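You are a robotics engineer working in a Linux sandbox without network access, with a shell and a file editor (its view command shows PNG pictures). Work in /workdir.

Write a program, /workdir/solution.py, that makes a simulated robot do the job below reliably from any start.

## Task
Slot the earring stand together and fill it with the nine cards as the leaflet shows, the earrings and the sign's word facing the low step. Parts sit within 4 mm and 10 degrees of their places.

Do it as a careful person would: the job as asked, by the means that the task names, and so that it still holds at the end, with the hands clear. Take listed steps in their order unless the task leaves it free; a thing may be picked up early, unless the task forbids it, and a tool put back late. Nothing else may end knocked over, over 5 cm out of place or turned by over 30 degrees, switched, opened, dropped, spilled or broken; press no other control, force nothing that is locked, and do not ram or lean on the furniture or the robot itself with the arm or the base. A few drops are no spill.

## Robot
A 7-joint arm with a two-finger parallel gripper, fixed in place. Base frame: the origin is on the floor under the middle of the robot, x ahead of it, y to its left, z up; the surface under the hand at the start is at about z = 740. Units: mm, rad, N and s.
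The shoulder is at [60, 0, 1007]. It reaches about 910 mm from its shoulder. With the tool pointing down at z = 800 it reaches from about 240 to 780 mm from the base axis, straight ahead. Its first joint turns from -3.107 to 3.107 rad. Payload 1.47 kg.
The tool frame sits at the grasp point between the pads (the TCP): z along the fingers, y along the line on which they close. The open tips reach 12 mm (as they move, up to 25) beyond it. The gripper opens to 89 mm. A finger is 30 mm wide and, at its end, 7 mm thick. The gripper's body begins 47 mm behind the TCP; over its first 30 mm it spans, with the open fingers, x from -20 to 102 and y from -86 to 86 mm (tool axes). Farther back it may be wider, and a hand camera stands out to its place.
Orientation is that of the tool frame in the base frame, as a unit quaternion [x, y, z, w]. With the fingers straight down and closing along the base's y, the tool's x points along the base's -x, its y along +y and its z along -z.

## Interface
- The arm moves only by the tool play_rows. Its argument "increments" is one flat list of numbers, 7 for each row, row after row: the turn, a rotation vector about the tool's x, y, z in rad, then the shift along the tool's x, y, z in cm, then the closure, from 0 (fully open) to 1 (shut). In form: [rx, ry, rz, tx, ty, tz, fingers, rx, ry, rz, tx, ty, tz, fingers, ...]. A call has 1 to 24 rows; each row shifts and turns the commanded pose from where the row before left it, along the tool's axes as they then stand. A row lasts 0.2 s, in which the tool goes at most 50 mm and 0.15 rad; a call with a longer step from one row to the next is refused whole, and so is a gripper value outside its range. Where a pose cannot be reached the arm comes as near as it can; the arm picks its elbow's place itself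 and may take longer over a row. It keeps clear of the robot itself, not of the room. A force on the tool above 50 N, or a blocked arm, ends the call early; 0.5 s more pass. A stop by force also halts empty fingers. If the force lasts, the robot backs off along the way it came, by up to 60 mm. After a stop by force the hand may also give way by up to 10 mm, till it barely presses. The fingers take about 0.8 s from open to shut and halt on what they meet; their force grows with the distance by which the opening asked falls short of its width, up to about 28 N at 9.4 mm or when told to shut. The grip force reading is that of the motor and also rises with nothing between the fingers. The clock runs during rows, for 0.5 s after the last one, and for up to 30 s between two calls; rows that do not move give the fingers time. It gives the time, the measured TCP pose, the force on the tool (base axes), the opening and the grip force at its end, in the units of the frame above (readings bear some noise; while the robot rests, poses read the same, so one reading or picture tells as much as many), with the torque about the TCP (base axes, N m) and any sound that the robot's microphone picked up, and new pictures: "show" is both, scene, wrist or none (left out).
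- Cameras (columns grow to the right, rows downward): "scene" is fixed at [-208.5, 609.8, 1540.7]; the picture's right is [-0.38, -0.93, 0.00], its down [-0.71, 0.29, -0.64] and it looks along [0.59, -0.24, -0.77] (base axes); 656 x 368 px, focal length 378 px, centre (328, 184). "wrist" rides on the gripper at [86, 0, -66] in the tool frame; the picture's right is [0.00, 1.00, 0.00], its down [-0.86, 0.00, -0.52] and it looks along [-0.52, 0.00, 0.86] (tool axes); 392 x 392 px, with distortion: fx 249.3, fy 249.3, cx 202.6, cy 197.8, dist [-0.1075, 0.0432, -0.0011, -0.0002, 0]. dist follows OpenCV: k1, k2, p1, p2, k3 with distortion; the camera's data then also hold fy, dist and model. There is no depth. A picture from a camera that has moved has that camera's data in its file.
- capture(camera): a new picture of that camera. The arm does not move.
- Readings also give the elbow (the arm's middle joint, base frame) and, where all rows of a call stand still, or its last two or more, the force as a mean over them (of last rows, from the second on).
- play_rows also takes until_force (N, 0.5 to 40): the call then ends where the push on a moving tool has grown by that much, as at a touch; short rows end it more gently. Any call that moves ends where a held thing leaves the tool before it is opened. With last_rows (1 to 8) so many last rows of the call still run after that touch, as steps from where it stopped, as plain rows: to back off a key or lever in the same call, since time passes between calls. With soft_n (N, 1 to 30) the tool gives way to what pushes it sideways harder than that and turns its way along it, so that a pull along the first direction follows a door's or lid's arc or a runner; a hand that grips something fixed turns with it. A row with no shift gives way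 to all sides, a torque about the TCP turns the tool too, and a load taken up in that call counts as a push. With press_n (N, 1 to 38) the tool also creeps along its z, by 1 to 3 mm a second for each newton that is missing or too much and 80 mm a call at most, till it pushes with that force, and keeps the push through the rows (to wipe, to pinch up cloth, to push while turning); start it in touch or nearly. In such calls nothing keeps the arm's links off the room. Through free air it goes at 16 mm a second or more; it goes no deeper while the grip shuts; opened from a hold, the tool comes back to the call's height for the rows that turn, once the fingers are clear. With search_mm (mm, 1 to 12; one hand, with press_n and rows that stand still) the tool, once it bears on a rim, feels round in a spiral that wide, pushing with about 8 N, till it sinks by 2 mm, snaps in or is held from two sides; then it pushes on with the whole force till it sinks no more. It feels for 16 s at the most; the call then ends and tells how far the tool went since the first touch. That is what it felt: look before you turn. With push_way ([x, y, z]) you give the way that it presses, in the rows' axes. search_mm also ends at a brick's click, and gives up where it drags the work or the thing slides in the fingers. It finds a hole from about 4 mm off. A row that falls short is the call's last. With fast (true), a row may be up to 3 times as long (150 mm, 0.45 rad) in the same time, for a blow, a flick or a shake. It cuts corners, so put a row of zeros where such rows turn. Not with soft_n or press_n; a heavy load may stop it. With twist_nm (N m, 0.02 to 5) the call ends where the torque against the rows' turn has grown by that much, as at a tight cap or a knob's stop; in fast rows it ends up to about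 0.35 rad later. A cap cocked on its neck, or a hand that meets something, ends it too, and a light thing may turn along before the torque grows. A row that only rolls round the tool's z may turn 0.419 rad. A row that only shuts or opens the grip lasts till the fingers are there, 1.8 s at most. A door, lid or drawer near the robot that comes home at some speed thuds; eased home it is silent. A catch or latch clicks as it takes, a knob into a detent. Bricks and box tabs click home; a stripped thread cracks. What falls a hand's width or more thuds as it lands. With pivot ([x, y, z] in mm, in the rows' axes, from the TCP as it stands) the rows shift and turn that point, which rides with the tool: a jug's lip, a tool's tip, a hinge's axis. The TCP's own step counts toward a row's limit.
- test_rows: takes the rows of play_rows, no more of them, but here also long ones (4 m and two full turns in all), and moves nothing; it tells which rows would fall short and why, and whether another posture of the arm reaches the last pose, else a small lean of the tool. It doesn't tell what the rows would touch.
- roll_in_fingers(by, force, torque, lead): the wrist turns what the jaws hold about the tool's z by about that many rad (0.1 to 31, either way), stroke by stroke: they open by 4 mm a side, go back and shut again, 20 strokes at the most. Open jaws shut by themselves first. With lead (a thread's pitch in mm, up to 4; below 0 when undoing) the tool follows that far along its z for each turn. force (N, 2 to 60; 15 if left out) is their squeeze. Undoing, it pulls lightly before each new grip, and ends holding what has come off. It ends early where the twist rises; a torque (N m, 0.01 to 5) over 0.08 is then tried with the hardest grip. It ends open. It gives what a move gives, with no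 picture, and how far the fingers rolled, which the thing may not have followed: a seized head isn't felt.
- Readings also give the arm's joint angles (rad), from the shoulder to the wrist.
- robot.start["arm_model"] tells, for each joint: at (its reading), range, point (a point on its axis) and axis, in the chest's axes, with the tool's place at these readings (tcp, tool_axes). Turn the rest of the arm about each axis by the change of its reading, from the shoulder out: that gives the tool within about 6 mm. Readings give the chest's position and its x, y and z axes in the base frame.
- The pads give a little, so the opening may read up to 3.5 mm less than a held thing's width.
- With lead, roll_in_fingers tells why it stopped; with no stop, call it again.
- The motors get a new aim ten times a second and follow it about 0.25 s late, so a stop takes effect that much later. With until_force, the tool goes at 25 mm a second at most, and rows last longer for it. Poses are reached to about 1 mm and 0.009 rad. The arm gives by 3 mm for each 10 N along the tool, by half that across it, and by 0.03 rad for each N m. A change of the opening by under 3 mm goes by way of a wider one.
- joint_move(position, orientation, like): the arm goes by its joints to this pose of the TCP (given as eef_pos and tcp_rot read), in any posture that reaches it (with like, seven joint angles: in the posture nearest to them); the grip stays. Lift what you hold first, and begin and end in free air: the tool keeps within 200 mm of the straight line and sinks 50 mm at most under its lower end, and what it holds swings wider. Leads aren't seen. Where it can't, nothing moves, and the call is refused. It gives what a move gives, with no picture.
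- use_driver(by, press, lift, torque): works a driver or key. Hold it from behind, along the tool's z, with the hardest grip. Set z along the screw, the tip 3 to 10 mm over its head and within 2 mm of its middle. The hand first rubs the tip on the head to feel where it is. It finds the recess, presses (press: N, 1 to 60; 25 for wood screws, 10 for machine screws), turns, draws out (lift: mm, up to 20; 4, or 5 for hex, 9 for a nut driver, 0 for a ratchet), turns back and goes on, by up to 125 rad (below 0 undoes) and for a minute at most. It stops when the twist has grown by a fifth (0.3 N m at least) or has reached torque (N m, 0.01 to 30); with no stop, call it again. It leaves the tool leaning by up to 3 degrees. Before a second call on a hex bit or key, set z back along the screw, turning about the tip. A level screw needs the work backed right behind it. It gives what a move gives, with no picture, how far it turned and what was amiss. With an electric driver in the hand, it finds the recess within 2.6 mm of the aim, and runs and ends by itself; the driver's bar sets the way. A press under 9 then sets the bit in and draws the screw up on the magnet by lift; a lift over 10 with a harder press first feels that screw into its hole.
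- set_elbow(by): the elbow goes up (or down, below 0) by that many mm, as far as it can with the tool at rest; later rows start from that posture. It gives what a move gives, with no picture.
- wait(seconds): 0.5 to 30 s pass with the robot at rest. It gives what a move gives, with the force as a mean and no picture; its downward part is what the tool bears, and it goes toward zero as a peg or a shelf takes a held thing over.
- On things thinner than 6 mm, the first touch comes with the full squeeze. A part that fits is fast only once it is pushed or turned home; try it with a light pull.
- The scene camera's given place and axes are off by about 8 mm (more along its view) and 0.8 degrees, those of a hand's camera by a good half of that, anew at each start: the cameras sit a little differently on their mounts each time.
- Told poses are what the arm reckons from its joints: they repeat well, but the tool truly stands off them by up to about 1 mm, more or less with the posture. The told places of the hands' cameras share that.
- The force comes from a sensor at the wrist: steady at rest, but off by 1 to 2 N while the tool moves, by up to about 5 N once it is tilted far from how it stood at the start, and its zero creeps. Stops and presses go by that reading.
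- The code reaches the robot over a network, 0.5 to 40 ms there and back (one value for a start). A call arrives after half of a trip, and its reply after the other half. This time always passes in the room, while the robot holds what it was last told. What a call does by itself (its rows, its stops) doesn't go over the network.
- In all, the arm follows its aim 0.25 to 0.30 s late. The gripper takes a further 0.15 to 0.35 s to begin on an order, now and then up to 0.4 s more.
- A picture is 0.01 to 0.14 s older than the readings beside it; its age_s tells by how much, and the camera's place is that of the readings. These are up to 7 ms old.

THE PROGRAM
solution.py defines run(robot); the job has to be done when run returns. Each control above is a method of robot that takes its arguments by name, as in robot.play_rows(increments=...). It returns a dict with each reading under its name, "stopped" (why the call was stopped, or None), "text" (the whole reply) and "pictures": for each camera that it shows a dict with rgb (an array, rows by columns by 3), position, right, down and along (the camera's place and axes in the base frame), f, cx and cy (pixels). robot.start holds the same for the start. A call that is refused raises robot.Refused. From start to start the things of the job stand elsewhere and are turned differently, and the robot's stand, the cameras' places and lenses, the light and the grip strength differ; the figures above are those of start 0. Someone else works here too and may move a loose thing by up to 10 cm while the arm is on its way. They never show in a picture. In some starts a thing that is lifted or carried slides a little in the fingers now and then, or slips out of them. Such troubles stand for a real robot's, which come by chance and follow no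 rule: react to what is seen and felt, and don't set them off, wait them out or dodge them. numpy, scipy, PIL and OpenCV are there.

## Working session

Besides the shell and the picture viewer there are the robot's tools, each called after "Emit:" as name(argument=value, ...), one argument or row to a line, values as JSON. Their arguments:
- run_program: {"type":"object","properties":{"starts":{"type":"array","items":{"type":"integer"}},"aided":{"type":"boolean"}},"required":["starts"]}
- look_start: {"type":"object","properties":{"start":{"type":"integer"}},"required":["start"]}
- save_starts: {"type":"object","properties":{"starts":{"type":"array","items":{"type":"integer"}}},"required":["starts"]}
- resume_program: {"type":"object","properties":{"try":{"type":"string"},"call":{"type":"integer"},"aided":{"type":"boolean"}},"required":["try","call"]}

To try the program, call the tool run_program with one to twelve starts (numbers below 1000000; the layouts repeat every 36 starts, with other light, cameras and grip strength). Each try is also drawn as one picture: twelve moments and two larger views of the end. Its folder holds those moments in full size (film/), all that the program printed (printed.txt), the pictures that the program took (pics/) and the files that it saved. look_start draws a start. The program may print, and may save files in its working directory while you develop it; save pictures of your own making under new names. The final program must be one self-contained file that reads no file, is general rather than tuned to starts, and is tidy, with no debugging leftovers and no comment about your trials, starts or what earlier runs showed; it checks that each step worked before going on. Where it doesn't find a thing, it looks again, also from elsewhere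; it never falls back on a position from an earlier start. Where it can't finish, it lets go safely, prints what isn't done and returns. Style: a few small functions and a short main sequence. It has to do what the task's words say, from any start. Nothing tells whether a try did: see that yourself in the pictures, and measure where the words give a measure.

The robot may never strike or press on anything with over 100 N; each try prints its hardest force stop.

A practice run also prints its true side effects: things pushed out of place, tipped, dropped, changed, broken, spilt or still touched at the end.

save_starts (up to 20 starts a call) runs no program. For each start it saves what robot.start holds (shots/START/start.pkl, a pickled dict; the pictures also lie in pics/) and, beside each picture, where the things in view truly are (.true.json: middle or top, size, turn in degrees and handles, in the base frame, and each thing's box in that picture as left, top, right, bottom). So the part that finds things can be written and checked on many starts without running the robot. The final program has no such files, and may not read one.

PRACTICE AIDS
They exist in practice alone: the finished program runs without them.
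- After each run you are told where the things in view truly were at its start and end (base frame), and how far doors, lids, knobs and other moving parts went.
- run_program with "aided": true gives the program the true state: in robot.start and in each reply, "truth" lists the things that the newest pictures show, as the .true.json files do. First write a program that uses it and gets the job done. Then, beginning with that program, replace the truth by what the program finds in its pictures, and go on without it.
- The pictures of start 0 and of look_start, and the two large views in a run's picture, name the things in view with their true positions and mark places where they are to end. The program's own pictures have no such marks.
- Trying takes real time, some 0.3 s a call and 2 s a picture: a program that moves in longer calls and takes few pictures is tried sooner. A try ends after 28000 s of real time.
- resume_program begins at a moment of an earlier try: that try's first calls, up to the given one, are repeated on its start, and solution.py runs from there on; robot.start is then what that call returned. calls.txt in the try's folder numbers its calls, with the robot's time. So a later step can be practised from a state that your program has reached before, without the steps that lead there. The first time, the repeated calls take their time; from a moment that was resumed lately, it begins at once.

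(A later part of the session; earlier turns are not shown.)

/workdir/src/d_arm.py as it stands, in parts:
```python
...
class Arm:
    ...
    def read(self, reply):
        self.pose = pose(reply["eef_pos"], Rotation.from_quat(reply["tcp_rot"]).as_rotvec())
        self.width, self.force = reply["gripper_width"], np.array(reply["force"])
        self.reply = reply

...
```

```bash
cd /workdir; ls; wc -l src/*.py tmp/*.py; cat src/a_geom.py
```

```text
lib0.py
pics
runs
shots
solution.py
src
start0
tmp
  214 src/a_geom.py
  139 src/b_vision.py
   47 src/c_search.py
  109 src/d_arm.py
   63 src/e_bench.py
   12 tmp/col.py
    8 tmp/common.py
   19 tmp/dbg.py
   29 tmp/geo.py
   29 tmp/he.py
   44 tmp/he2.py
    6 tmp/leaf.py
   15 tmp/lf.py
    8 tmp/mk.py
   14 tmp/mont.py
   11 tmp/r1.py
   18 tmp/r2.py
   19 tmp/rel.py
   22 tmp/rel2.py
    6 tmp/survey.py
   23 tmp/t1.py
    5 tmp/t2.py
  860 total
"""Slot the earring stand together and fill it with the nine cards (mm, rad, N).

Every part is found by fitting its outline to the hand camera's pictures. Poses are
4x4 matrices in the base frame. A part's own x is its length, y its thickness, z up.
"""
import itertools

import cv2
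import numpy as np
from scipy.optimize import least_squares
from scipy.spatial.transform import Rotation

# The leaflet's plan: one row for each rail from the low step up, left to right.
LEAFLET = [["red disc", "teal disc", "yellow disc"],
           ["teal drop", "yellow drop", "red drop"],
           ["yellow bar", "red bar", "teal bar"]]
SIDE_X = 85.0
SEATS = [(-52.0, 22.0), (-8.0, 56.0), (36.0, 90.0)]
CARD_X = [-54.0, 0.0, 54.0]
POST_NOTCH = (64.8, 157.3)
BOARD_THICKNESS = 12.0


class Trouble(Exception):
    """A step did not work."""


# ---------------------------------------------------------------- geometry

def pose(shift=(0, 0, 0), turn=(0, 0, 0)):
    T = np.eye(4)
    T[:3, :3] = cv2.Rodrigues(np.array(turn, float))[0]
    T[:3, 3] = shift
    return T


def turned(x=0.0, y=0.0, z=0.0):
    return pose(turn=(x, y, z))


def raised(T, height):
    return pose((0, 0, height)) @ T


def inv(T):
    return np.linalg.inv(T)


def apply(T, points):
    return np.asarray(points, float) @ T[:3, :3].T + T[:3, 3]


def twist(T):
    """Shift and rotation vector of a pose."""
    return np.r_[T[:3, 3], Rotation.from_matrix(T[:3, :3]).as_rotvec()]


def untwist(x):
    return pose(x[:3], x[3:6])


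def unit(v):
    return v / np.maximum(np.linalg.norm(v, axis=-1, keepdims=True), 1e-9)


def wrap(angle):
    return (angle + np.pi) % (2 * np.pi) - np.pi


def outline_edges(outline, half, step):
    """Samples (point, tangent, two face normals) on the edges of an x-z outline, y = +-half."""
    corners = np.array([(x, 0, z) for x, z in outline], float)
    tangents = unit(np.roll(corners, -1, 0) - corners)
    normals = np.cross([0, 1, 0], tangents)
    across = np.array([0.0, 1.0, 0.0])
    edges = []
    for i, corner in enumerate(corners):
        length = np.linalg.norm(corners[(i + 1) % len(corners)] - corner)
        for s, side in itertools.product(spread(length, step), (across, -across)):
            edges.append([corner + s * tangents[i] + half * side, tangents[i], normals[i], side])
        for s in spread(2 * half, step):
            edges.append([corner + (s - half) * across, across, normals[i - 1], normals[i]])
    return np.array(edges)


def spread(length, step):
    """Sample places along an edge; short edges are sampled more densely."""
    count = int(max(length / step, min(length / 1.5, 6), 2))
    return (np.arange(count) + 1) * length / (count + 1)


def box_edges(box, step):
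    x0, x1, y0, y1, z0, z1 = box
    edges = outline_edges([(x0, z0), (x1, z0), (x1, z1), (x0, z1)], (y1 - y0) / 2, step)
    edges[:, 0, 1] += (y0 + y1) / 2
    return edges


def rim_edges(x, y, z, half_x, half_y, step):
    """Samples round a rectangle that is drawn on an upward face."""
    edges = box_edges((x - half_x, x + half_x, y - half_y, y + half_y, z - 1, z), step)
    edges = edges[edges[:, 0, 2] > z - 1e-6]
    edges[:, 2:] = (0, 0, 1)
    return edges


class Shape:
    """Edge samples for seeing a thing, and boxes (x0, x1, y0, y1, z0, z1) that fill it."""

    def __init__(self, edges, boxes):
        self.edges = np.concatenate(edges)
        self.boxes = np.array(boxes, float)
        self.corners = np.array([c for b in self.boxes
                                 for c in itertools.product(b[:2], b[2:4], b[4:])])


def flat_shape(columns, half, step, marks=(), extra=()):
    """A shape made of adjoining upright columns (x0, x1, bottom, top)."""
    under = [p for x0, x1, z, _ in columns for p in ((x0, z), (x1, z))]
    over = [p for x0, x1, _, z in columns for p in ((x0, z), (x1, z))]
    ring = under + over[::-1]
    outline = [p for p in ring if ring.count(p) == 1]
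    boxes = [(x0, x1, -half, half, z0, z1) for x0, x1, z0, z1 in columns]
    return Shape([outline_edges(outline, half, step), *marks], boxes + list(extra))


def notched(bottom, top, depth):
    xs = [-100, -SIDE_X - 3.4, -SIDE_X + 3.4, SIDE_X - 3.4, SIDE_X + 3.4, 100]
    return [(xs[i], xs[i + 1], bottom + depth * (i % 2), top) for i in range(5)]


BASE = flat_shape([(-110, 110, -18, 0)], 80, 6,
                  [rim_edges(x, 0, 0, 4.7, 51.7, 12) for x in (-SIDE_X, SIDE_X)])
SIDE = flat_shape([(-72, -64.4, 0, 27), (-64.4, -50, 0, 22), (-50, -39.6, -11.5, 22),
                   (-39.6, -25.5, -11.5, 27), (-25.5, -20.4, -11.5, 61), (-20.4, 4.4, -11.5, 56),
                   (4.4, 18.5, -11.5, 61), (18.5, 23.6, -11.5, 95), (23.6, 48.4, -11.5, 90),
                   (48.4, 50, -11.5, 95), (50, 55.8, 0, 95), (55.8, 62.4, 0, 173.5),
                   (62.4, 67.2, 0, 157.3), (67.2, 73.7, 0, 173.5)], 3, 6)
RAIL = flat_shape(notched(-9, 9, 6), 12, 6, [rim_edges(x, 0, 9, 22.9, 2.8, 6) for x in CARD_X])
SIGN = flat_shape(notched(0, 42, 8), 2, 6)
CARD = flat_shape([(-21, 21, 0, 56)], 0.8, 3, extra=[(-19, 19, -6, -0.8, 13, 38)])

# The board's own frame lies on its mat, under the middle of the base as it is laid out.
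CARD_HOLDERS = [(x, y) for y in (-150, -95, -40) for x in (-312, -250, -188)]
SIDE_HOLDERS = [(200, 52), (290, 52)]
SIGN_HOLDER = (-240, 65)
HOLDERS = ([(-345, -155, y - 12, y + 12, 0, 14) for y in (-150, -95, -40)]
           + [(x - 12, x + 12, y - 62, y + 62, 0, 14) for x, y in SIDE_HOLDERS]
           + [(x - 8, x + 8, 53, 77, 0, 14) for x in (-295, -185)])
BOARD = Shape([rim_edges(0, -25, 0, 354, 149, 10)] + [box_edges(b, 10) for b in HOLDERS[:5]],
              [(-360, 360, -180, 130, -BOARD_THICKNESS, 0)] + HOLDERS)


class Part:
    def __init__(self, name, shape, place=None):
        self.name, self.shape, self.pose = name, shape, place


def solids(T, boxes):
    """Boxes in the base frame, as rows of middle, half size and the three axes."""
    boxes = np.asarray(boxes, float)
    low, high = boxes[:, ::2], boxes[:, 1::2]
    axes = np.broadcast_to(T[:3, :3].T, (len(boxes), 3, 3))
    return np.concatenate([apply(T, (low + high) / 2)[:, None], (high - low)[:, None] / 2, axes], 1)


def solids_of(parts):
    return np.concatenate([np.zeros((0, 5, 3))]
                          + [solids(p.pose, p.shape.boxes) for p in parts if p.pose is not None])


def clearance(ones, others, enough=30.0):
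    """The least gap between two sets of solids along their separating axes."""
    reach = [np.einsum("nk,nkj->nj", s[:, 1], np.abs(s[:, 2:])) for s in (ones, others)]
    apart = np.abs(ones[:, None, 0] - others[None, :, 0]) - reach[0][:, None] - reach[1][None]
    i, j = np.nonzero(apart.max(2) < enough)
    if not len(i):
        return enough
    a, b = ones[i], others[j]
    crossed = np.cross(a[:, 2:, None], b[:, None, 2:]).reshape(-1, 9, 3)
    axes = np.concatenate([a[:, 2:], b[:, 2:], unit(crossed + 1e-6)], 1)
    gaps = np.abs(axes @ (a[:, 0] - b[:, 0])[..., None])
    for s in (a, b):
        gaps -= np.abs(axes @ s[:, 2:].transpose(0, 2, 1)) @ s[:, 1, :, None]
    return min(enough, gaps.max(1).min())


def hidden(points, eye, blocks):
    """Which points have a solid between them and the eye."""
    if not len(blocks) or not len(points):
        return np.zeros(len(points), bool)
    axes = blocks[:, 2:]
    start = np.einsum("bkj,bj->bk", axes, eye - blocks[:, 0])[:, :, None]
    rays = axes @ (points - eye).T + 1e-9
    half = blocks[:, 1, :, None]
    first, second = (-half - start) / rays, (half - start) / rays
    enter = np.maximum(np.minimum(first, second).max(1), 0)
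    leave = np.minimum(np.maximum(first, second).min(1), 1)
    return np.maximum(leave - enter, 0).sum(0) * np.linalg.norm(points - eye, axis=1) > 0.9


def fingertip(width):
    """How far the tips reach beyond the TCP at this opening."""
    return np.sqrt(55 ** 2 - (width / 2 - 9) ** 2) - 30.5


def finger_boxes(width, margin=0.0):
    tip, inner = fingertip(width), width / 2
    boxes = [(-16, 16, inner, inner + 7, tip - 16, tip), (-16, 16, inner, inner + 12, tip - 39, tip - 16),
             (-19, 19, inner + 1, inner + 24, tip - 54, tip - 39), (-19, 19, inner + 5, inner + 42, -90, tip - 54)]
    boxes = np.array(boxes) + margin * np.array([-1, 1, 0, 1, -1, 1])
    return np.r_[boxes, boxes[:, [0, 1, 3, 2, 4, 5]] * [1, 1, -1, -1, 1, 1]]
```

```bash
cd /workdir; cat src/b_vision.py src/c_search.py
```

```text
# ---------------------------------------------------------------- seeing

class View:
    """One picture with its camera; mount corrects the camera's told place."""

    def __init__(self, picture, mount, fingers=np.zeros((0, 5, 3))):
        axes = np.stack([picture[k] for k in ("right", "down", "along")], 1)
        self.told = pose(picture["position"], Rotation.from_matrix(axes).as_rotvec())
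        self.pose = self.told @ mount
        self.focal = np.array([picture["f"], picture.get("fy", picture["f"])])
        self.centre = np.array([picture["cx"], picture["cy"]]) - 0.5
        self.dist = np.array(picture.get("dist", np.zeros(5)), float)
        self.rgb = picture["rgb"].astype(np.float32)
        self.fingers = fingers
        r, g, b = np.moveaxis(np.log(self.rgb + 40), 2, 0)
        colour = cv2.GaussianBlur(np.dstack([r - g, g - b]), (0, 0), 0.6)
        self.tones = np.dstack([(r + g + b) / 3, 2.2 * colour])

    def pixels(self, local):
        """Pixels of points that are given in the camera's frame."""
        x, y = np.moveaxis(np.clip(local[..., :2] / np.maximum(local[..., 2:], 1), -3, 3), -1, 0)
        k1, k2, p1, p2, k3 = self.dist
        r2 = x * x + y * y
        scale = 1 + r2 * (k1 + r2 * (k2 + r2 * k3))
        bent = np.stack([x * scale + 2 * p1 * x * y + p2 * (r2 + 2 * x * x),
                         y * scale + 2 * p2 * x * y + p1 * (r2 + 2 * y * y)], -1)
        return bent * self.focal + self.centre

    def project(self, points):
        return self.pixels(apply(inv(self.pose), points))

    def inside(self, uv, margin=3):
        return ((uv > margin) & (uv < np.array(self.rgb.shape[1::-1]) - 1 - margin)).all(-1)

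    def sees(self, points, blocks):
        seen = self.inside(self.project(points))
        seen[seen] = ~hidden(points[seen], self.pose[:3, 3], np.r_[blocks, self.fingers])
        return seen


def sample(image, uv, method=cv2.INTER_LINEAR):
    return cv2.remap(image, uv.astype(np.float32), None, method, borderMode=cv2.BORDER_REPLICATE)


class Trace:
    """The visible edge samples of a shape in a view, and the contrast found across each."""

    STEP = 0.5

    def __init__(self, view, shape, T, blocks, reach):
        edges = shape.edges
        points = apply(T, edges[:, 0])
        sight = unit(view.pose[:3, 3] - points) @ T[:3, :3]
        facing = np.einsum("nkj,nj->nk", edges[:, 2:], sight)
        keep = (facing.max(1) > 0.02) & (np.abs(np.sum(edges[:, 1] * sight, 1)) < 0.99)
        keep[keep] = view.sees(points[keep], np.r_[blocks, solids(T, shape.boxes)])
        self.view, self.local, self.points = view, edges[keep, 0], points[keep]
        self.weight = np.where(facing[keep].min(1) < 0.02, 1.0, 0.4)
        self.uv = view.project(self.points)
        self.along = unit(view.project(self.points + 0.2 * edges[keep, 1] @ T[:3, :3].T) - self.uv)
        self.normal = self.along[:, ::-1] * [1, -1]
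        self.offsets = np.arange(-reach, reach + 0.1, self.STEP)
        self.contrast = self.profiles() if keep.any() else np.zeros((0, len(self.offsets)))

    def profiles(self):
        across = np.r_[self.offsets[0] - self.STEP, self.offsets, self.offsets[-1] + self.STEP]
        line = self.uv[:, None] + across[:, None] * self.normal[:, None]
        tones = sum(sample(self.view.tones, line + s * self.along[:, None], cv2.INTER_CUBIC)
                    for s in (-0.9, 0, 0.9)) / 3
        return np.linalg.norm(tones[:, 2:] - tones[:, :-2], axis=2)

    def jacobian(self, frame):
        """How many pixels each sample moves across its edge for a small twist of the frame."""
        axes = frame[:3, :3].T
        moves = [*axes, *(np.cross(axis, self.points - frame[:3, 3]) for axis in axes)]
        return np.stack([np.sum((self.view.project(self.points + 1e-4 * m) - self.uv) * self.normal, 1)
                         for m in moves], 1) * 1e4

    def peaks(self, width):
        """Offset and trust of the likeliest edge near each sample."""
        c = self.contrast
        is_peak = (c[:, 1:-1] >= c[:, :-2]) & (c[:, 1:-1] > c[:, 2:])
        merit = is_peak * np.sqrt(c[:, 1:-1]) * np.exp(-0.5 * (self.offsets[1:-1] / width) ** 2)
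        rows, k = np.arange(len(c)), merit.argmax(1) + 1
        left, top, right = c[rows, k - 1], c[rows, k], c[rows, k + 1]
        fine = np.clip(0.5 * (left - right) / np.minimum(left - 2 * top + right, -1e-6), -0.5, 0.5)
        return self.offsets[k] + fine * self.STEP, strength(top) * is_peak[rows, k - 1]


def strength(contrast):
    return contrast ** 2 / (contrast ** 2 + 0.09 ** 2)


def best_shift(traces, frame, sigma):
    """Random search for the twist that lays most samples on edges."""
    J = np.concatenate([t.jacobian(frame) for t in traces]) * sigma / Trace.STEP
    weight = np.concatenate([t.weight for t in traces])
    contrast = np.concatenate([t.contrast for t in traces])
    table = (contrast / (contrast + 0.15)).astype(np.float32)
    rows, size = np.arange(len(table))[:, None], table.shape[1]
    noise = np.random.default_rng(0).normal(size=(7, 600, 6))
    tries = noise[0] * np.linspace(0, 1.3, 600)[:, None]
    for blur, draw in zip((6, 5, 4, 3, 2, 1.5), noise[1:]):
        smooth = cv2.GaussianBlur(table, (0, 1), blur * min(1, size / 60 + 0.3))
        index = np.clip(np.rint(J @ tries.T + size // 2), 0, size - 1).astype(int)
        merit = weight @ smooth[rows, index] / weight.sum() - 0.003 * np.sum(tries ** 2, 1)
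        best = tries[np.argsort(-merit)[:30]]
        step = np.linalg.cholesky(inv(J.T @ J / len(J) / (0.6 * blur) ** 2 + 5 * np.eye(6)))
        tries = np.r_[best, np.repeat(best, 20, 0) + draw @ step.T]
    return best[0] * sigma


def fit(shape, guess, views, blocks, sigma, pivot=(0, 0, 0)):
    """Refine a pose that is known to within sigma (a twist about the part's point pivot).

    Gives the pose and the share of its visible outline that lies on edges.
    """
    sigma, joint, T = np.array(sigma, float), pose(pivot), guess
    traces = [Trace(v, shape, T, blocks, 1) for v in views]
    if sum(len(t.uv) for t in traces) < 6:
        return guess, 0.0
    sway = np.concatenate([np.linalg.norm(t.jacobian(T @ joint) * sigma, axis=1) for t in traces])
    reach = int(np.clip(2.5 * np.percentile(sway, 90) + 3, 4, 60))
    shift = best_shift([Trace(v, shape, T, blocks, reach) for v in views], T @ joint, sigma)
    T = T @ joint @ untwist(shift) @ inv(joint)
    for width in (2.5, 1.8, 1.3, 1.3):
        traces = [Trace(v, shape, T, blocks, 4) for v in views]
        J = np.concatenate([t.jacobian(T @ joint) for t in traces])
        offset, trust = np.concatenate([t.peaks(width) for t in traces], 1)
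        weight = np.concatenate([t.weight for t in traces])
        drift, step = twist(inv(guess @ joint) @ T @ joint), np.zeros(6)
        for _ in range(5):
            w = weight * trust / (1 + ((offset - J @ step) / (0.45 * width)) ** 2)
            step = np.linalg.solve(J.T * w @ J + np.diag(sigma ** -2), J.T @ (w * offset) - drift / sigma ** 2)
        T = T @ joint @ untwist(step) @ inv(joint)
    on_edge = trust * np.exp(-0.5 * ((offset - J @ step) / 0.8) ** 2)
    return T, weight @ on_edge / (weight.sum() + 2)


def ground_map(views, frame, extent, cell, measure, blocks):
    """The mean of measure(view) over a grid in the frame's x-y plane; NaN where nothing sees it."""
    xs, ys = np.arange(*extent[:2], cell), np.arange(*extent[2:], cell)
    points = apply(frame, np.dstack([*np.meshgrid(xs, ys), np.zeros((len(ys), len(xs)))]))
    total = count = 0
    for view in views:
        seen = np.array([view.sees(row, blocks) for row in points])
        total, count = total + seen * sample(measure(view), view.project(points)), count + seen
    return np.where(count > 0, total / np.maximum(count, 1), np.nan).astype(np.float32)


def best_places(values, extent, cell, pattern, radius, headings, count):
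    """Poses in the map's plane at which pattern(x, y) matches the map best, best first."""
    x, y = np.meshgrid(*[np.arange(-(radius // cell), radius // cell + 1) * cell] * 2)
    best, heading = np.full(values.shape, -np.inf, np.float32), np.zeros(values.shape)
    for angle in headings:
        c, s = np.cos(angle), np.sin(angle)
        kernel = pattern(c * x + s * y, c * y - s * x).astype(np.float32)
        merit = cv2.filter2D(np.nan_to_num(values), -1, kernel / np.abs(kernel).sum(),
                             borderType=cv2.BORDER_CONSTANT)
        heading[merit > best] = angle
        best = np.maximum(best, merit)
    rows, cols = np.nonzero(best >= cv2.dilate(best, np.ones((9, 9))))
    order = np.argsort(-best[rows, cols])[:count]
    return [pose((extent[0] + cell * j, extent[2] + cell * i, 0), (0, 0, heading[i, j]))
            for i, j in zip(rows[order], cols[order])]


def board_guesses(views, height):
    """Likely poses of the board: a blue mat with wood round it and the base in its middle."""
    def blueness(view):
        return np.clip(np.log((view.rgb[..., 2] + 10) / (view.rgb[..., 0] + 10)) + 0.2, -0.25, 0.35)

    def pattern(x, y):
        mat = (abs(x) < 354) & (abs(y + 25) < 149)
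        near = (abs(x) < 420) & (y > -215) & (y < 160)
        base = (abs(x) < 110) & (abs(y) < 80)
        cluttered = (abs(x) > 145) & (abs(x) < 345) & ((y < -25) | (abs(x - 245) < 60))
        plus, minus = mat & ~base & ~cluttered, near & ~mat | base
        return plus / plus.sum() - minus / minus.sum()

    level, extent = pose((0, 0, height)), (-700, 1300, -1200, 1200)
    values = ground_map(views, level, extent, 8, blueness, solids_of([]))
    places = best_places(values, extent, 8, pattern, 480, np.radians(np.arange(0, 360, 3)), 30)
    return [level @ T for T in places if T[:2, 1] @ T[:2, 3] > 200][:2]
```

```bash
cd /workdir; cat src/d_arm.py src/e_bench.py tmp/survey.py tmp/dbg.py tmp/common.py
```

```text
# ---------------------------------------------------------------- moving

DOWN = turned(x=np.pi)
OPEN = 89.0
BODY = [(-24, 24, -50, 50, -95, -68), (-38, 38, -52, 52, -150, -95), (-42, 42, -42, 42, -290, -150),
        (68, 104, -16, 16, -88, -47), (30, 80, -8, 8, -125, -70), (-60, -36, -22, 22, -120, -72)]


def hand_solids(tool, width):
    return solids(tool, np.r_[finger_boxes(width), BODY])


class Arm:
    """The robot, with a running estimate of its commanded pose (the aim)."""

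    def __init__(self, robot):
        self.robot, self.closure, self.mount = robot, 0.0, np.eye(4)
        model = robot.start["arm_model"]
        joints = np.array(model["point"])
        self.shoulder = joints[1] + robot.start["chest position"]
        self.span = np.linalg.norm(joints[3] - joints[1]) + np.linalg.norm(joints[5] - joints[3])
        wrist, axis = model["tcp"] - joints[5], np.array(model["axis"][6])
        self.wrist_back, self.wrist_aside = wrist @ axis, np.linalg.norm(np.cross(wrist, axis))
        self.read(robot.start)
        self.aim, self.doubt = self.pose, 100 * self.SCATTER

    SCATTER = np.diag([0.35] * 3 + [0.003] * 3) ** 2

    def read(self, reply):
        self.pose = pose(reply["eef_pos"], Rotation.from_quat(reply["tcp_rot"]).as_rotvec())
        self.width, self.force = reply["gripper_width"], np.array(reply["force"])
        self.reply = reply

    def track(self, goal):
        """Carry the aim on to the goal, and correct it by the measured pose."""
        back = inv(goal) @ self.aim
        carry = np.kron(np.eye(2), back[:3, :3])
        carry[:3, 3:] = np.cross(back[:3, 3], back[:3, :3].T).T
        self.doubt = carry @ self.doubt @ carry.T + 0.02 * self.SCATTER
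        miss = twist(inv(goal) @ self.pose)
        total = self.doubt + self.SCATTER * (1 + self.force @ self.force)
        if self.reply["stopped"] or miss @ inv(total) @ miss > 60:
            self.aim, self.doubt = self.pose, 25 * self.SCATTER
        else:
            gain = self.doubt @ inv(total)
            self.aim, self.doubt = goal @ untwist(gain @ miss), self.doubt - gain @ self.doubt

    def play(self, path, **options):
        """Go through the poses, one row each. False if the arm was stopped or fell short."""
        for first in range(0, len(path), 24):
            poses = [self.aim] + path[first:first + 24]
            steps = [twist(inv(a) @ b) for a, b in zip(poses, poses[1:])]
            rows = [float(v) for s in steps for v in (*s[3:], *s[:3] / 10, self.closure)]
            self.read(self.robot.play_rows(increments=rows, **options))
            self.track(poses[-1])
            miss = twist(inv(poses[-1]) @ self.aim)
            if self.reply["stopped"] or np.linalg.norm(miss[:3]) > 8 or np.linalg.norm(miss[3:]) > 0.025:
                return False
        return True

    def heading(self, tool):
        """The tool's bearing from the shoulder, and how far the camera's side is turned from it."""
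        out = tool[:2, 3] - self.shoulder[:2]
        bearing = np.arctan2(out[1], out[0])
        return bearing, wrap(np.arctan2(tool[1, 0] + tool[0, 1], tool[0, 0] - tool[1, 1]) - bearing)

    def line(self, start, goal, step):
        """Poses along a straight line that turn the way the last joint allows."""
        h0, h1 = (sum(self.heading(T)) for T in (start, goal))
        upright = turned(z=-h0) @ start
        lean = twist(inv(upright) @ turned(z=-h1) @ goal)[3:]
        shift = goal[:3, 3] - start[:3, 3]
        count = int(max(np.linalg.norm(shift) / step, (abs(h1 - h0) + np.linalg.norm(lean)) / 0.12)) + 1
        path = []
        for s in np.arange(1, count + 1) / count:
            path.append(turned(z=h0 + s * (h1 - h0)) @ upright @ pose(turn=s * lean))
            path[-1][:3, 3] = start[:3, 3] + s * shift
        return path

    def move(self, goal, step=15.0, **options):
        return self.play(self.line(self.aim, goal, step) + [goal], **options)

    def grip(self, width):
        self.closure = float(np.clip(1 - width / OPEN, 0, 1))
        self.play([self.aim] * 7)

    def stretch(self, tool):
        """The distance from the shoulder to the wrist at this pose."""
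        axis = tool[:3, 2]
        out = tool[:3, 3] - self.wrist_back * axis - self.shoulder
        return np.hypot(out @ axis, np.linalg.norm(np.cross(out, axis)) - self.wrist_aside)

    def spare_reach(self, tool):
        stretch = self.stretch(tool)
        return min(self.span - stretch, stretch - 170, 200 * (2.75 - abs(self.heading(tool)[1])))

    def within_reach(self, tool):
        """The pose, drawn toward or pushed from the shoulder as far as is needed."""
        for _ in range(40):
            stretch = self.stretch(tool)
            excess = stretch - np.clip(stretch, 190, self.span - 12)
            tool = pose(np.r_[-excess * unit(tool[:2, 3] - self.shoulder[:2]), 0]) @ tool
        return tool

    def look(self):
        picture = self.robot.capture(camera="wrist")["pictures"]["wrist"]
        return View(picture, self.mount, solids(self.pose, finger_boxes(self.width, 1.5)))


# ---------------------------------------------------------------- the bench

class Bench:
    """What is known of the board and the parts, and the ways to learn more."""

    def __init__(self, robot):
        self.arm = Arm(robot)
        self.board, self.base, self.sign = Part("board", BOARD), Part("base", BASE), Part("sign", SIGN)
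        self.sides = [Part("side", SIDE) for _ in SIDE_HOLDERS]
        self.rails = [Part("rail", RAIL) for _ in SEATS]
        self.cards = [Part("card", CARD) for _ in CARD_HOLDERS]
        self.parts = [self.board, self.base, self.sign, *self.sides, *self.rails, *self.cards]
        self.held = self.hold = None

    def others(self, *parts):
        return solids_of([p for p in self.parts if p not in parts])

    def obstacles(self, *parts):
        """The other parts, the table, and the room behind the board where the leaflet stands."""
        room = [(-900, 900, -400, 600, -60, -BOARD_THICKNESS), (-380, 380, 190, 500, -12, 60),
                (-380, 380, 225, 500, 60, 150), (-380, 380, 270, 500, 150, 270)]
        return np.r_[self.others(*parts), solids(self.board.pose, room)]

    def room(self, tools, width, obstacles, load=None, hold=None):
        """The least gap that the hand and its load keep at these poses."""
        moving = [hand_solids(T, width) for T in tools]
        moving += [solids(T @ hold, load.shape.boxes) for T in tools if load]
        return clearance(np.concatenate(moving), obstacles)

    def travel(self, goal):
        """Go to the goal: up, across and down, as high as the things on the way need."""
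        arm, obstacles, routes = self.arm, self.obstacles(self.held), []
        for lift in (0, 25, 50, 80, 120, 160, 200, 240):
            top = max(arm.aim[2, 3], goal[2, 3]) + lift
            stops = [arm.aim, *(arm.within_reach(raised(T, top - T[2, 3])) for T in (arm.aim, goal)), goal]
            up, across, down = (self.room(arm.line(a, b, 12), arm.width, obstacles, self.held, self.hold)
                                for a, b in zip(stops, stops[1:]))
            routes.append((min(across, 20) + 3 * min(up, down, 4) - lift / 100, stops))
            if across >= 20 and min(up, down) >= 4:
                break
        stops = max(routes, key=lambda route: route[0])[1]
        path = [T for a, b in zip(stops, stops[1:]) for T in arm.line(a, b, 30 if self.held else 40)]
        if not arm.play(path + [goal] * 2):
            raise Trouble("the arm was stopped on its way")

    def over(self, x, y, z, heading, pitch):
        """A tool pose in the board's frame; the camera is on the side that heading (degrees) gives."""
        return self.board.pose @ pose((x, y, z), (0, 0, np.radians(heading))) @ DOWN @ turned(y=pitch)

    def look_from(self, tool):
        self.travel(self.arm.within_reach(tool))
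        return self.arm.look()

    def lay_out(self, board):
        """Expect the parts in the board's holders."""
        self.board.pose, self.base.pose = board, board @ pose((0, 0, 18))
        self.sign.pose = board @ pose((*SIGN_HOLDER, 0))
        for side, (x, y) in zip(self.sides, SIDE_HOLDERS):
            side.pose = board @ pose((x, y, 14), (0, 0, np.pi / 2))
        for card, (x, y) in zip(self.cards, CARD_HOLDERS):
            card.pose = board @ pose((x, y + 0.5, 5), (0.16, 0, 0))


def run(robot):
    b=Bench(robot); a=b.arm
    g=board_guesses([View(robot.start['pictures']['scene'],np.eye(4))],752)
    b.lay_out(g[0])
    for v in [(20,-30,260,180,.3),(30,-20,130,180,.5),(-70,-20,130,180,-.25),(0,-40,140,90,.15),(-20,-20,140,0,.35),(270,-60,250,20,.3),(300,-70,250,160,.45),(-230,-80,200,180,.4)]+[(-250,y-20,100,255,-.2) for y in (-150,-95,-40)]:
        b.look_from(b.over(*v)); print(v,twist(inv(a.aim)@a.pose).round(4),a.reply['joint angles'],a.stretch(a.pose).round(),a.span)


import pickle as _pickle
class _Rec:
    def __init__(s, r):
        s._r = r; s.start = r.start; s.Refused = r.Refused; s._f = open('log.pkl', 'wb'); _pickle.dump(('start', {}, r.start), s._f); s.n = 0
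    def __getattr__(s, name):
        def call(**kw):
            out = getattr(s._r, name)(**kw); s.n += 1
            _pickle.dump((name, kw, out), s._f); s._f.flush()
            extra = [l for l in out['text'].split('\n') if l.split(':')[0] not in ('time','eef_pos','tcp_rot','force','moment','gripper_width','gripper_force','joint angles','elbow','chest position','chest axes',"joints allow a turn about the tool's z of",'taken')]
            if extra: print('   #', s.n, name, extra)
            if out.get('truth'): s.truth = out['truth']
            return out
        return call
_run = run
def run(robot):
    np.set_printoptions(suppress=True, linewidth=200)
    _run(_Rec(robot))
import pickle,time,json,glob,sys,os
exec(''.join(open(f).read() for f in sorted(glob.glob('/workdir/src/[a-y]_*.py'))))
np.set_printoptions(suppress=True,linewidth=200)
def true_board(s):
    t=json.load(open(f'/workdir/shots/{s%36}/pics/000_scene.true.json'))['things']
    sg=[x for x in t if 'sign' in x['name']][0]
    R=turned(z=np.radians(sg['yaw']))
    return pose(np.array(sg['centre'])-apply(R,[-240,65,21]))@R
```

View /workdir/start0/pics/000_scene.png

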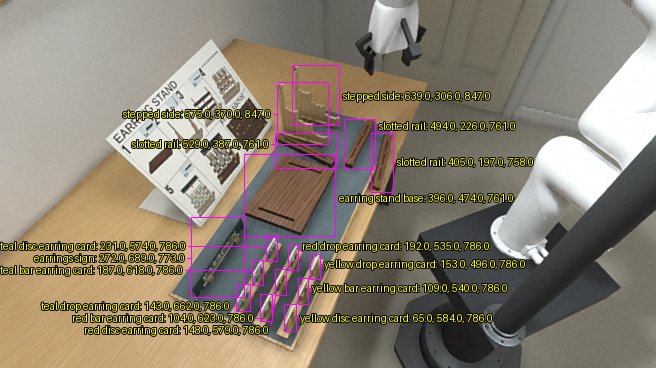

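```bash
cd /workdir; cat tmp/mk.py; cat tmp/t1.py; ls runs; ls runs/008_start0; cat > tmp/logs.py <<'EOF'
import pickle
def load(path):
    out=[]
    with open(path,'rb') as f:
        while True:
            try: out.append(pickle.load(f))
            except EOFError: break
    return out
EOF
python -c "
exec(open('tmp/logs.py').read())
import numpy as np,cv2
L=load('runs/008_start0/log.pkl')
ims=[r['pictures']['wrist']['rgb'] for n,k,r in L if r.get('pictures') and 'wrist' in r['pictures']]
print(len(ims))
rows=[np.hstack(ims[i:i+4]) for i in (0,4,8)]
cv2.imwrite('tmp/m.png',np.vstack(rows)[...,::-1])
for n,k,r in L[:4]: print(n,r.keys())
print(L[0][2]['arm_model'])
print(L[2][2]['truth'] if 'truth' in L[2][2] else L[3][2]['truth'])
"
```

```text
import sys,pickle,numpy as np,cv2
d=sys.argv[1]; sc=float(sys.argv[2]); nc=int(sys.argv[3]); ims=[]
for n in sys.argv[4:]:
    r,_=pickle.load(open(f'{d}/{n}.pkl','rb'))
    im=list(r['pictures'].values())[0]['rgb'][...,::-1]
    im=cv2.resize(im[::-1,::-1] if im.shape[0]==392 else im,None,fx=sc,fy=sc,interpolation=cv2.INTER_CUBIC); cv2.putText(im,n,(5,20),0,0.7,(0,0,255),2); ims.append(im)
while len(ims)%nc: ims.append(ims[0]*0)
cv2.imwrite('tmp/v.png',np.vstack([np.hstack(ims[i:i+nc]) for i in range(0,len(ims),nc)]))
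import pickle,time
exec(open('src/a_geom.py').read()+open('src/b_vision.py').read())
np.set_printoptions(suppress=True,linewidth=200)
x=np.load('tmp/h8e.npy'); mount=pose(x[3:6],x[:3]); B=pose(np.array([325.3,473.8,752])+x[6:9],(0,0,-np.pi/4))
def L(n,r='005'):
    p,l=pickle.load(open(f'runs/{r}_start8/{n}.pkl','rb'))
    T=pose(l['eef_pos'],Rotation.from_quat(l['tcp_rot']).as_rotvec())
    return View(p['pictures']['wrist'],mount,solids(T,finger_boxes(l['gripper_width'],1.5)))
P=[Part('board',BOARD,B),Part('base',BASE,B@pose((0,0,18)))]+[Part('side',SIDE,B@pose((x,y,14),(0,0,np.pi/2))) for x,y in SIDE_HOLDERS]+[Part('rail',RAIL,B@pose((245,y,9))) for y in(-52,-106,-160)]+[Part('sign',SIGN,B@pose((-260,65,0)))]+[Part('card',CARD,B@pose((x,y+.6,5),(.15,0,0))) for x,y in CARD_HOLDERS]
ims=[]; g=np.random.default_rng(1)
for n,names in [('b1',['base','board']),('s7',['side','rail','board']),('s8',['side']),('r1',['rail']),('c0',['card','board']),('g0',['sign'])]:
    v=L(n); im=cv2.resize(v.rgb[...,::-1].astype('u1'),None,fx=1.7,fy=1.7,interpolation=cv2.INTER_CUBIC)
    for p in P:
        if p.name not in names: continue
        bl=solids_of([q for q in P if q is not p])
        sig={'side':[2,2,.5,.02,.005,.01],'card':[2,2,.5,.05,.01,.02],'sign':[8,2,.5,.03,.003,.01],'rail':[6,6,3,.1,.02,.05]}.get(p.name,[8,8,.5,.002,.002,.03])
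        res=[]
        for k in range(6):
            t=time.time(); T,s=fit(p.shape,p.pose@untwist(g.normal(size=6)*sig*.7),[v],bl,sig); res.append([*twist(inv(p.pose)@T)*[1,1,1,57,57,57],s])
        print(n,p.name,np.median(res,0).round(2),np.std(res,0).round(2),round(time.time()-t,2))
        for u in Trace(v,p.shape,T,bl,2).uv: cv2.circle(im,tuple(np.rint(((u+.5)*1.7-.5)*16).astype(int)),12,(0,0,255),-1,cv2.LINE_AA,4)
    ims.append(im[::-1,::-1])
cv2.imwrite('tmp/v.png',np.vstack([np.hstack(ims[:3]),np.hstack(ims[3:])]))
002_start1
004_start8
005_start8
006_start8
007_start8
008_start0
008_start13
008_start14
008_start17
008_start24
008_start28
008_start29
008_start31
008_start35
008_start5
008_start6
008_start9
calls.txt
film
film.png
log.pkl
pics
printed.txt
solution.py
12
start dict_keys(['stopped', 'text', 'time', 'eef_pos', 'tcp_rot', 'force', 'moment', 'gripper_width', 'gripper_force', 'joint angles', 'elbow', 'chest position', 'chest axes', 'truth', 'pictures', 'arm_model'])
play_rows dict_keys(['stopped', 'text', 'time', 'eef_pos', 'tcp_rot', 'force', 'mean force', 'moment', 'gripper_width', 'gripper_force', 'joint angles', 'elbow', "joints allow a turn about the tool's z of", 'chest position', 'chest axes', 'truth', 'pictures'])
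capture dict_keys(['stopped', 'text', 'taken', 'truth', 'pictures'])
play_rows dict_keys(['stopped', 'text', 'time', 'eef_pos', 'tcp_rot', 'force', 'mean force', 'moment', 'gripper_width', 'gripper_force', 'joint angles', 'elbow', "joints allow a turn about the tool's z of", 'chest position', 'chest axes', 'truth', 'pictures'])
{'at': [1.66557, -0.33598, -1.05331, 1.96716, -0.2981, 1.35577, -2.43735], 'range': [[-3.05433, 3.05433], [-2.02458, 2.05949], [-3.05433, 3.05433], [-0.05236, 3.15905], [-3.05433, 3.05433], [-1.65806, 3.10669], [-3.05433, 3.05433]], 'point': [[60.0, 0.0, 0.0], [60.0, 0.0, 0.0], [69.1, -96.2, 276.6], [112.2, -67.4, 285.2], [394.3, 141.8, 284.3], [394.3, 141.8, 284.3], [452.2, 190.8, 187.2]], 'axis': [[0.0, 0.0, 1.0], [-0.9955, -0.0947, 0.0], [0.0312, -0.3283, 0.9441], [-0.5702, 0.7699, 0.2866], [0.7452, 0.6316, -0.214], [-0.6466, 0.7628, -0.0004], [-0.0003, -0.0007, -1.0]], 'slides': [False, False, False, False, False, False, False], 'tcp': [452.2, 190.7, 37.4], 'tool_axes': [[-1.0, 0.0012, 0.0003], [0.0012, 1.0, -0.0007], [-0.0003, -0.0007, -1.0]]}
[{'name': 'stepped side', 'centre': [575.0, 370.0, 847.0], 'size': [6.0, 146.0, 185.0], 'yaw': -45.0, 'tilt': 0, 'foot_top_z': [755.0, 940.0]}, {'name': 'stepped side', 'centre': [639.0, 306.0, 847.0], 'size': [6.0, 146.0, 185.0], 'yaw': -45.0, 'tilt': 0, 'foot_top_z': [755.0, 940.0]}, {'name': 'slotted rail', 'centre': [405.0, 197.0, 758.0], 'size': [200.0, 24.0, 18.0], 'yaw': 143.0, 'tilt': 21, 'foot_top_z': [740.0, 776.0]}, {'name': 'red disc earring card', 'centre': [148.0, 579.0, 786.0], 'size': [42.0, 7.0, 56.0], 'yaw': -45.0, 'tilt': 7, 'foot_top_z': [757.0, 814.0]}, {'name': 'teal disc earring card', 'centre': [231.0, 574.0, 786.0], 'size': [42.0, 7.0, 56.0], 'yaw': -45.0, 'tilt': 7, 'foot_top_z':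 [757.0, 814.0]}, {'name': 'yellow disc earring card', 'centre': [65.0, 584.0, 786.0], 'size': [42.0, 7.0, 56.0], 'yaw': -45.0, 'tilt': 7, 'foot_top_z': [757.0, 814.0]}, {'name': 'slotted rail', 'centre': [494.0, 226.0, 761.0], 'size': [200.0, 24.0, 18.0], 'yaw': -45.0, 'tilt': 0, 'foot_top_z': [752.0, 770.0]}, {'name': 'teal drop earring card', 'centre': [143.0, 662.0, 786.0], 'size': [42.0, 8.0, 56.0], 'yaw': -45.0, 'tilt': 7, 'foot_top_z': [757.0, 814.0]}, {'name': 'yellow drop earring card', 'centre': [153.0, 496.0, 786.0], 'size': [42.0, 8.0, 56.0], 'yaw': -45.0, 'tilt': 7, 'foot_top_z': [757.0, 814.0]}, {'name': 'red drop earring card', 'centre': [192.0, 535.0, 786.0], 'size': [42.0, 8.0, 56.0], 'yaw': -45.0, 'tilt': 7, 'foot_top_z': [757.0, 814.0]}, {'name': 'slotted rail', 'centre': [529.0, 387.0, 761.0], 'size': [200.0, 24.0, 18.0], 'yaw': 35.0, 'tilt': 0, 'foot_top_z': [752.0, 770.0]}, {'name': 'yellow bar earring card', 'centre': [109.0, 540.0, 786.0], 'size': [42.0, 8.0, 56.0], 'yaw': -45.0, 'tilt': 7, 'foot_top_z': [757.0, 814.0]}, {'name': 'red bar earring card', 'centre': [104.0, 623.0, 786.0], 'size': [42.0, 8.0, 56.0], 'yaw': -45.0, 'tilt': 7, 'foot_top_z': [757.0, 814.0]}, {'name': 'teal bar earring card', 'centre': [187.0, 618.0, 786.0], 'size': [42.0, 8.0, 56.0], 'yaw': -45.0, 'tilt': 7, 'foot_top_z': [757.0, 814.0]}, {'name': 'earrings sign', 'centre': [272.0, 689.0, 773.0], 'size': [200.0, 4.0, 42.0], 'yaw': -45.0, 'tilt': 0, 'foot_top_z': [752.0, 794.0]}, {'name': 'earring stand base', 'centre': [396.0, 474.0, 761.0], 'size': [220.0, 160.0, 18.0], 'yaw': -45.0, 'tilt': 0, 'foot_top_z': [752.0, 770.0]}]
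```

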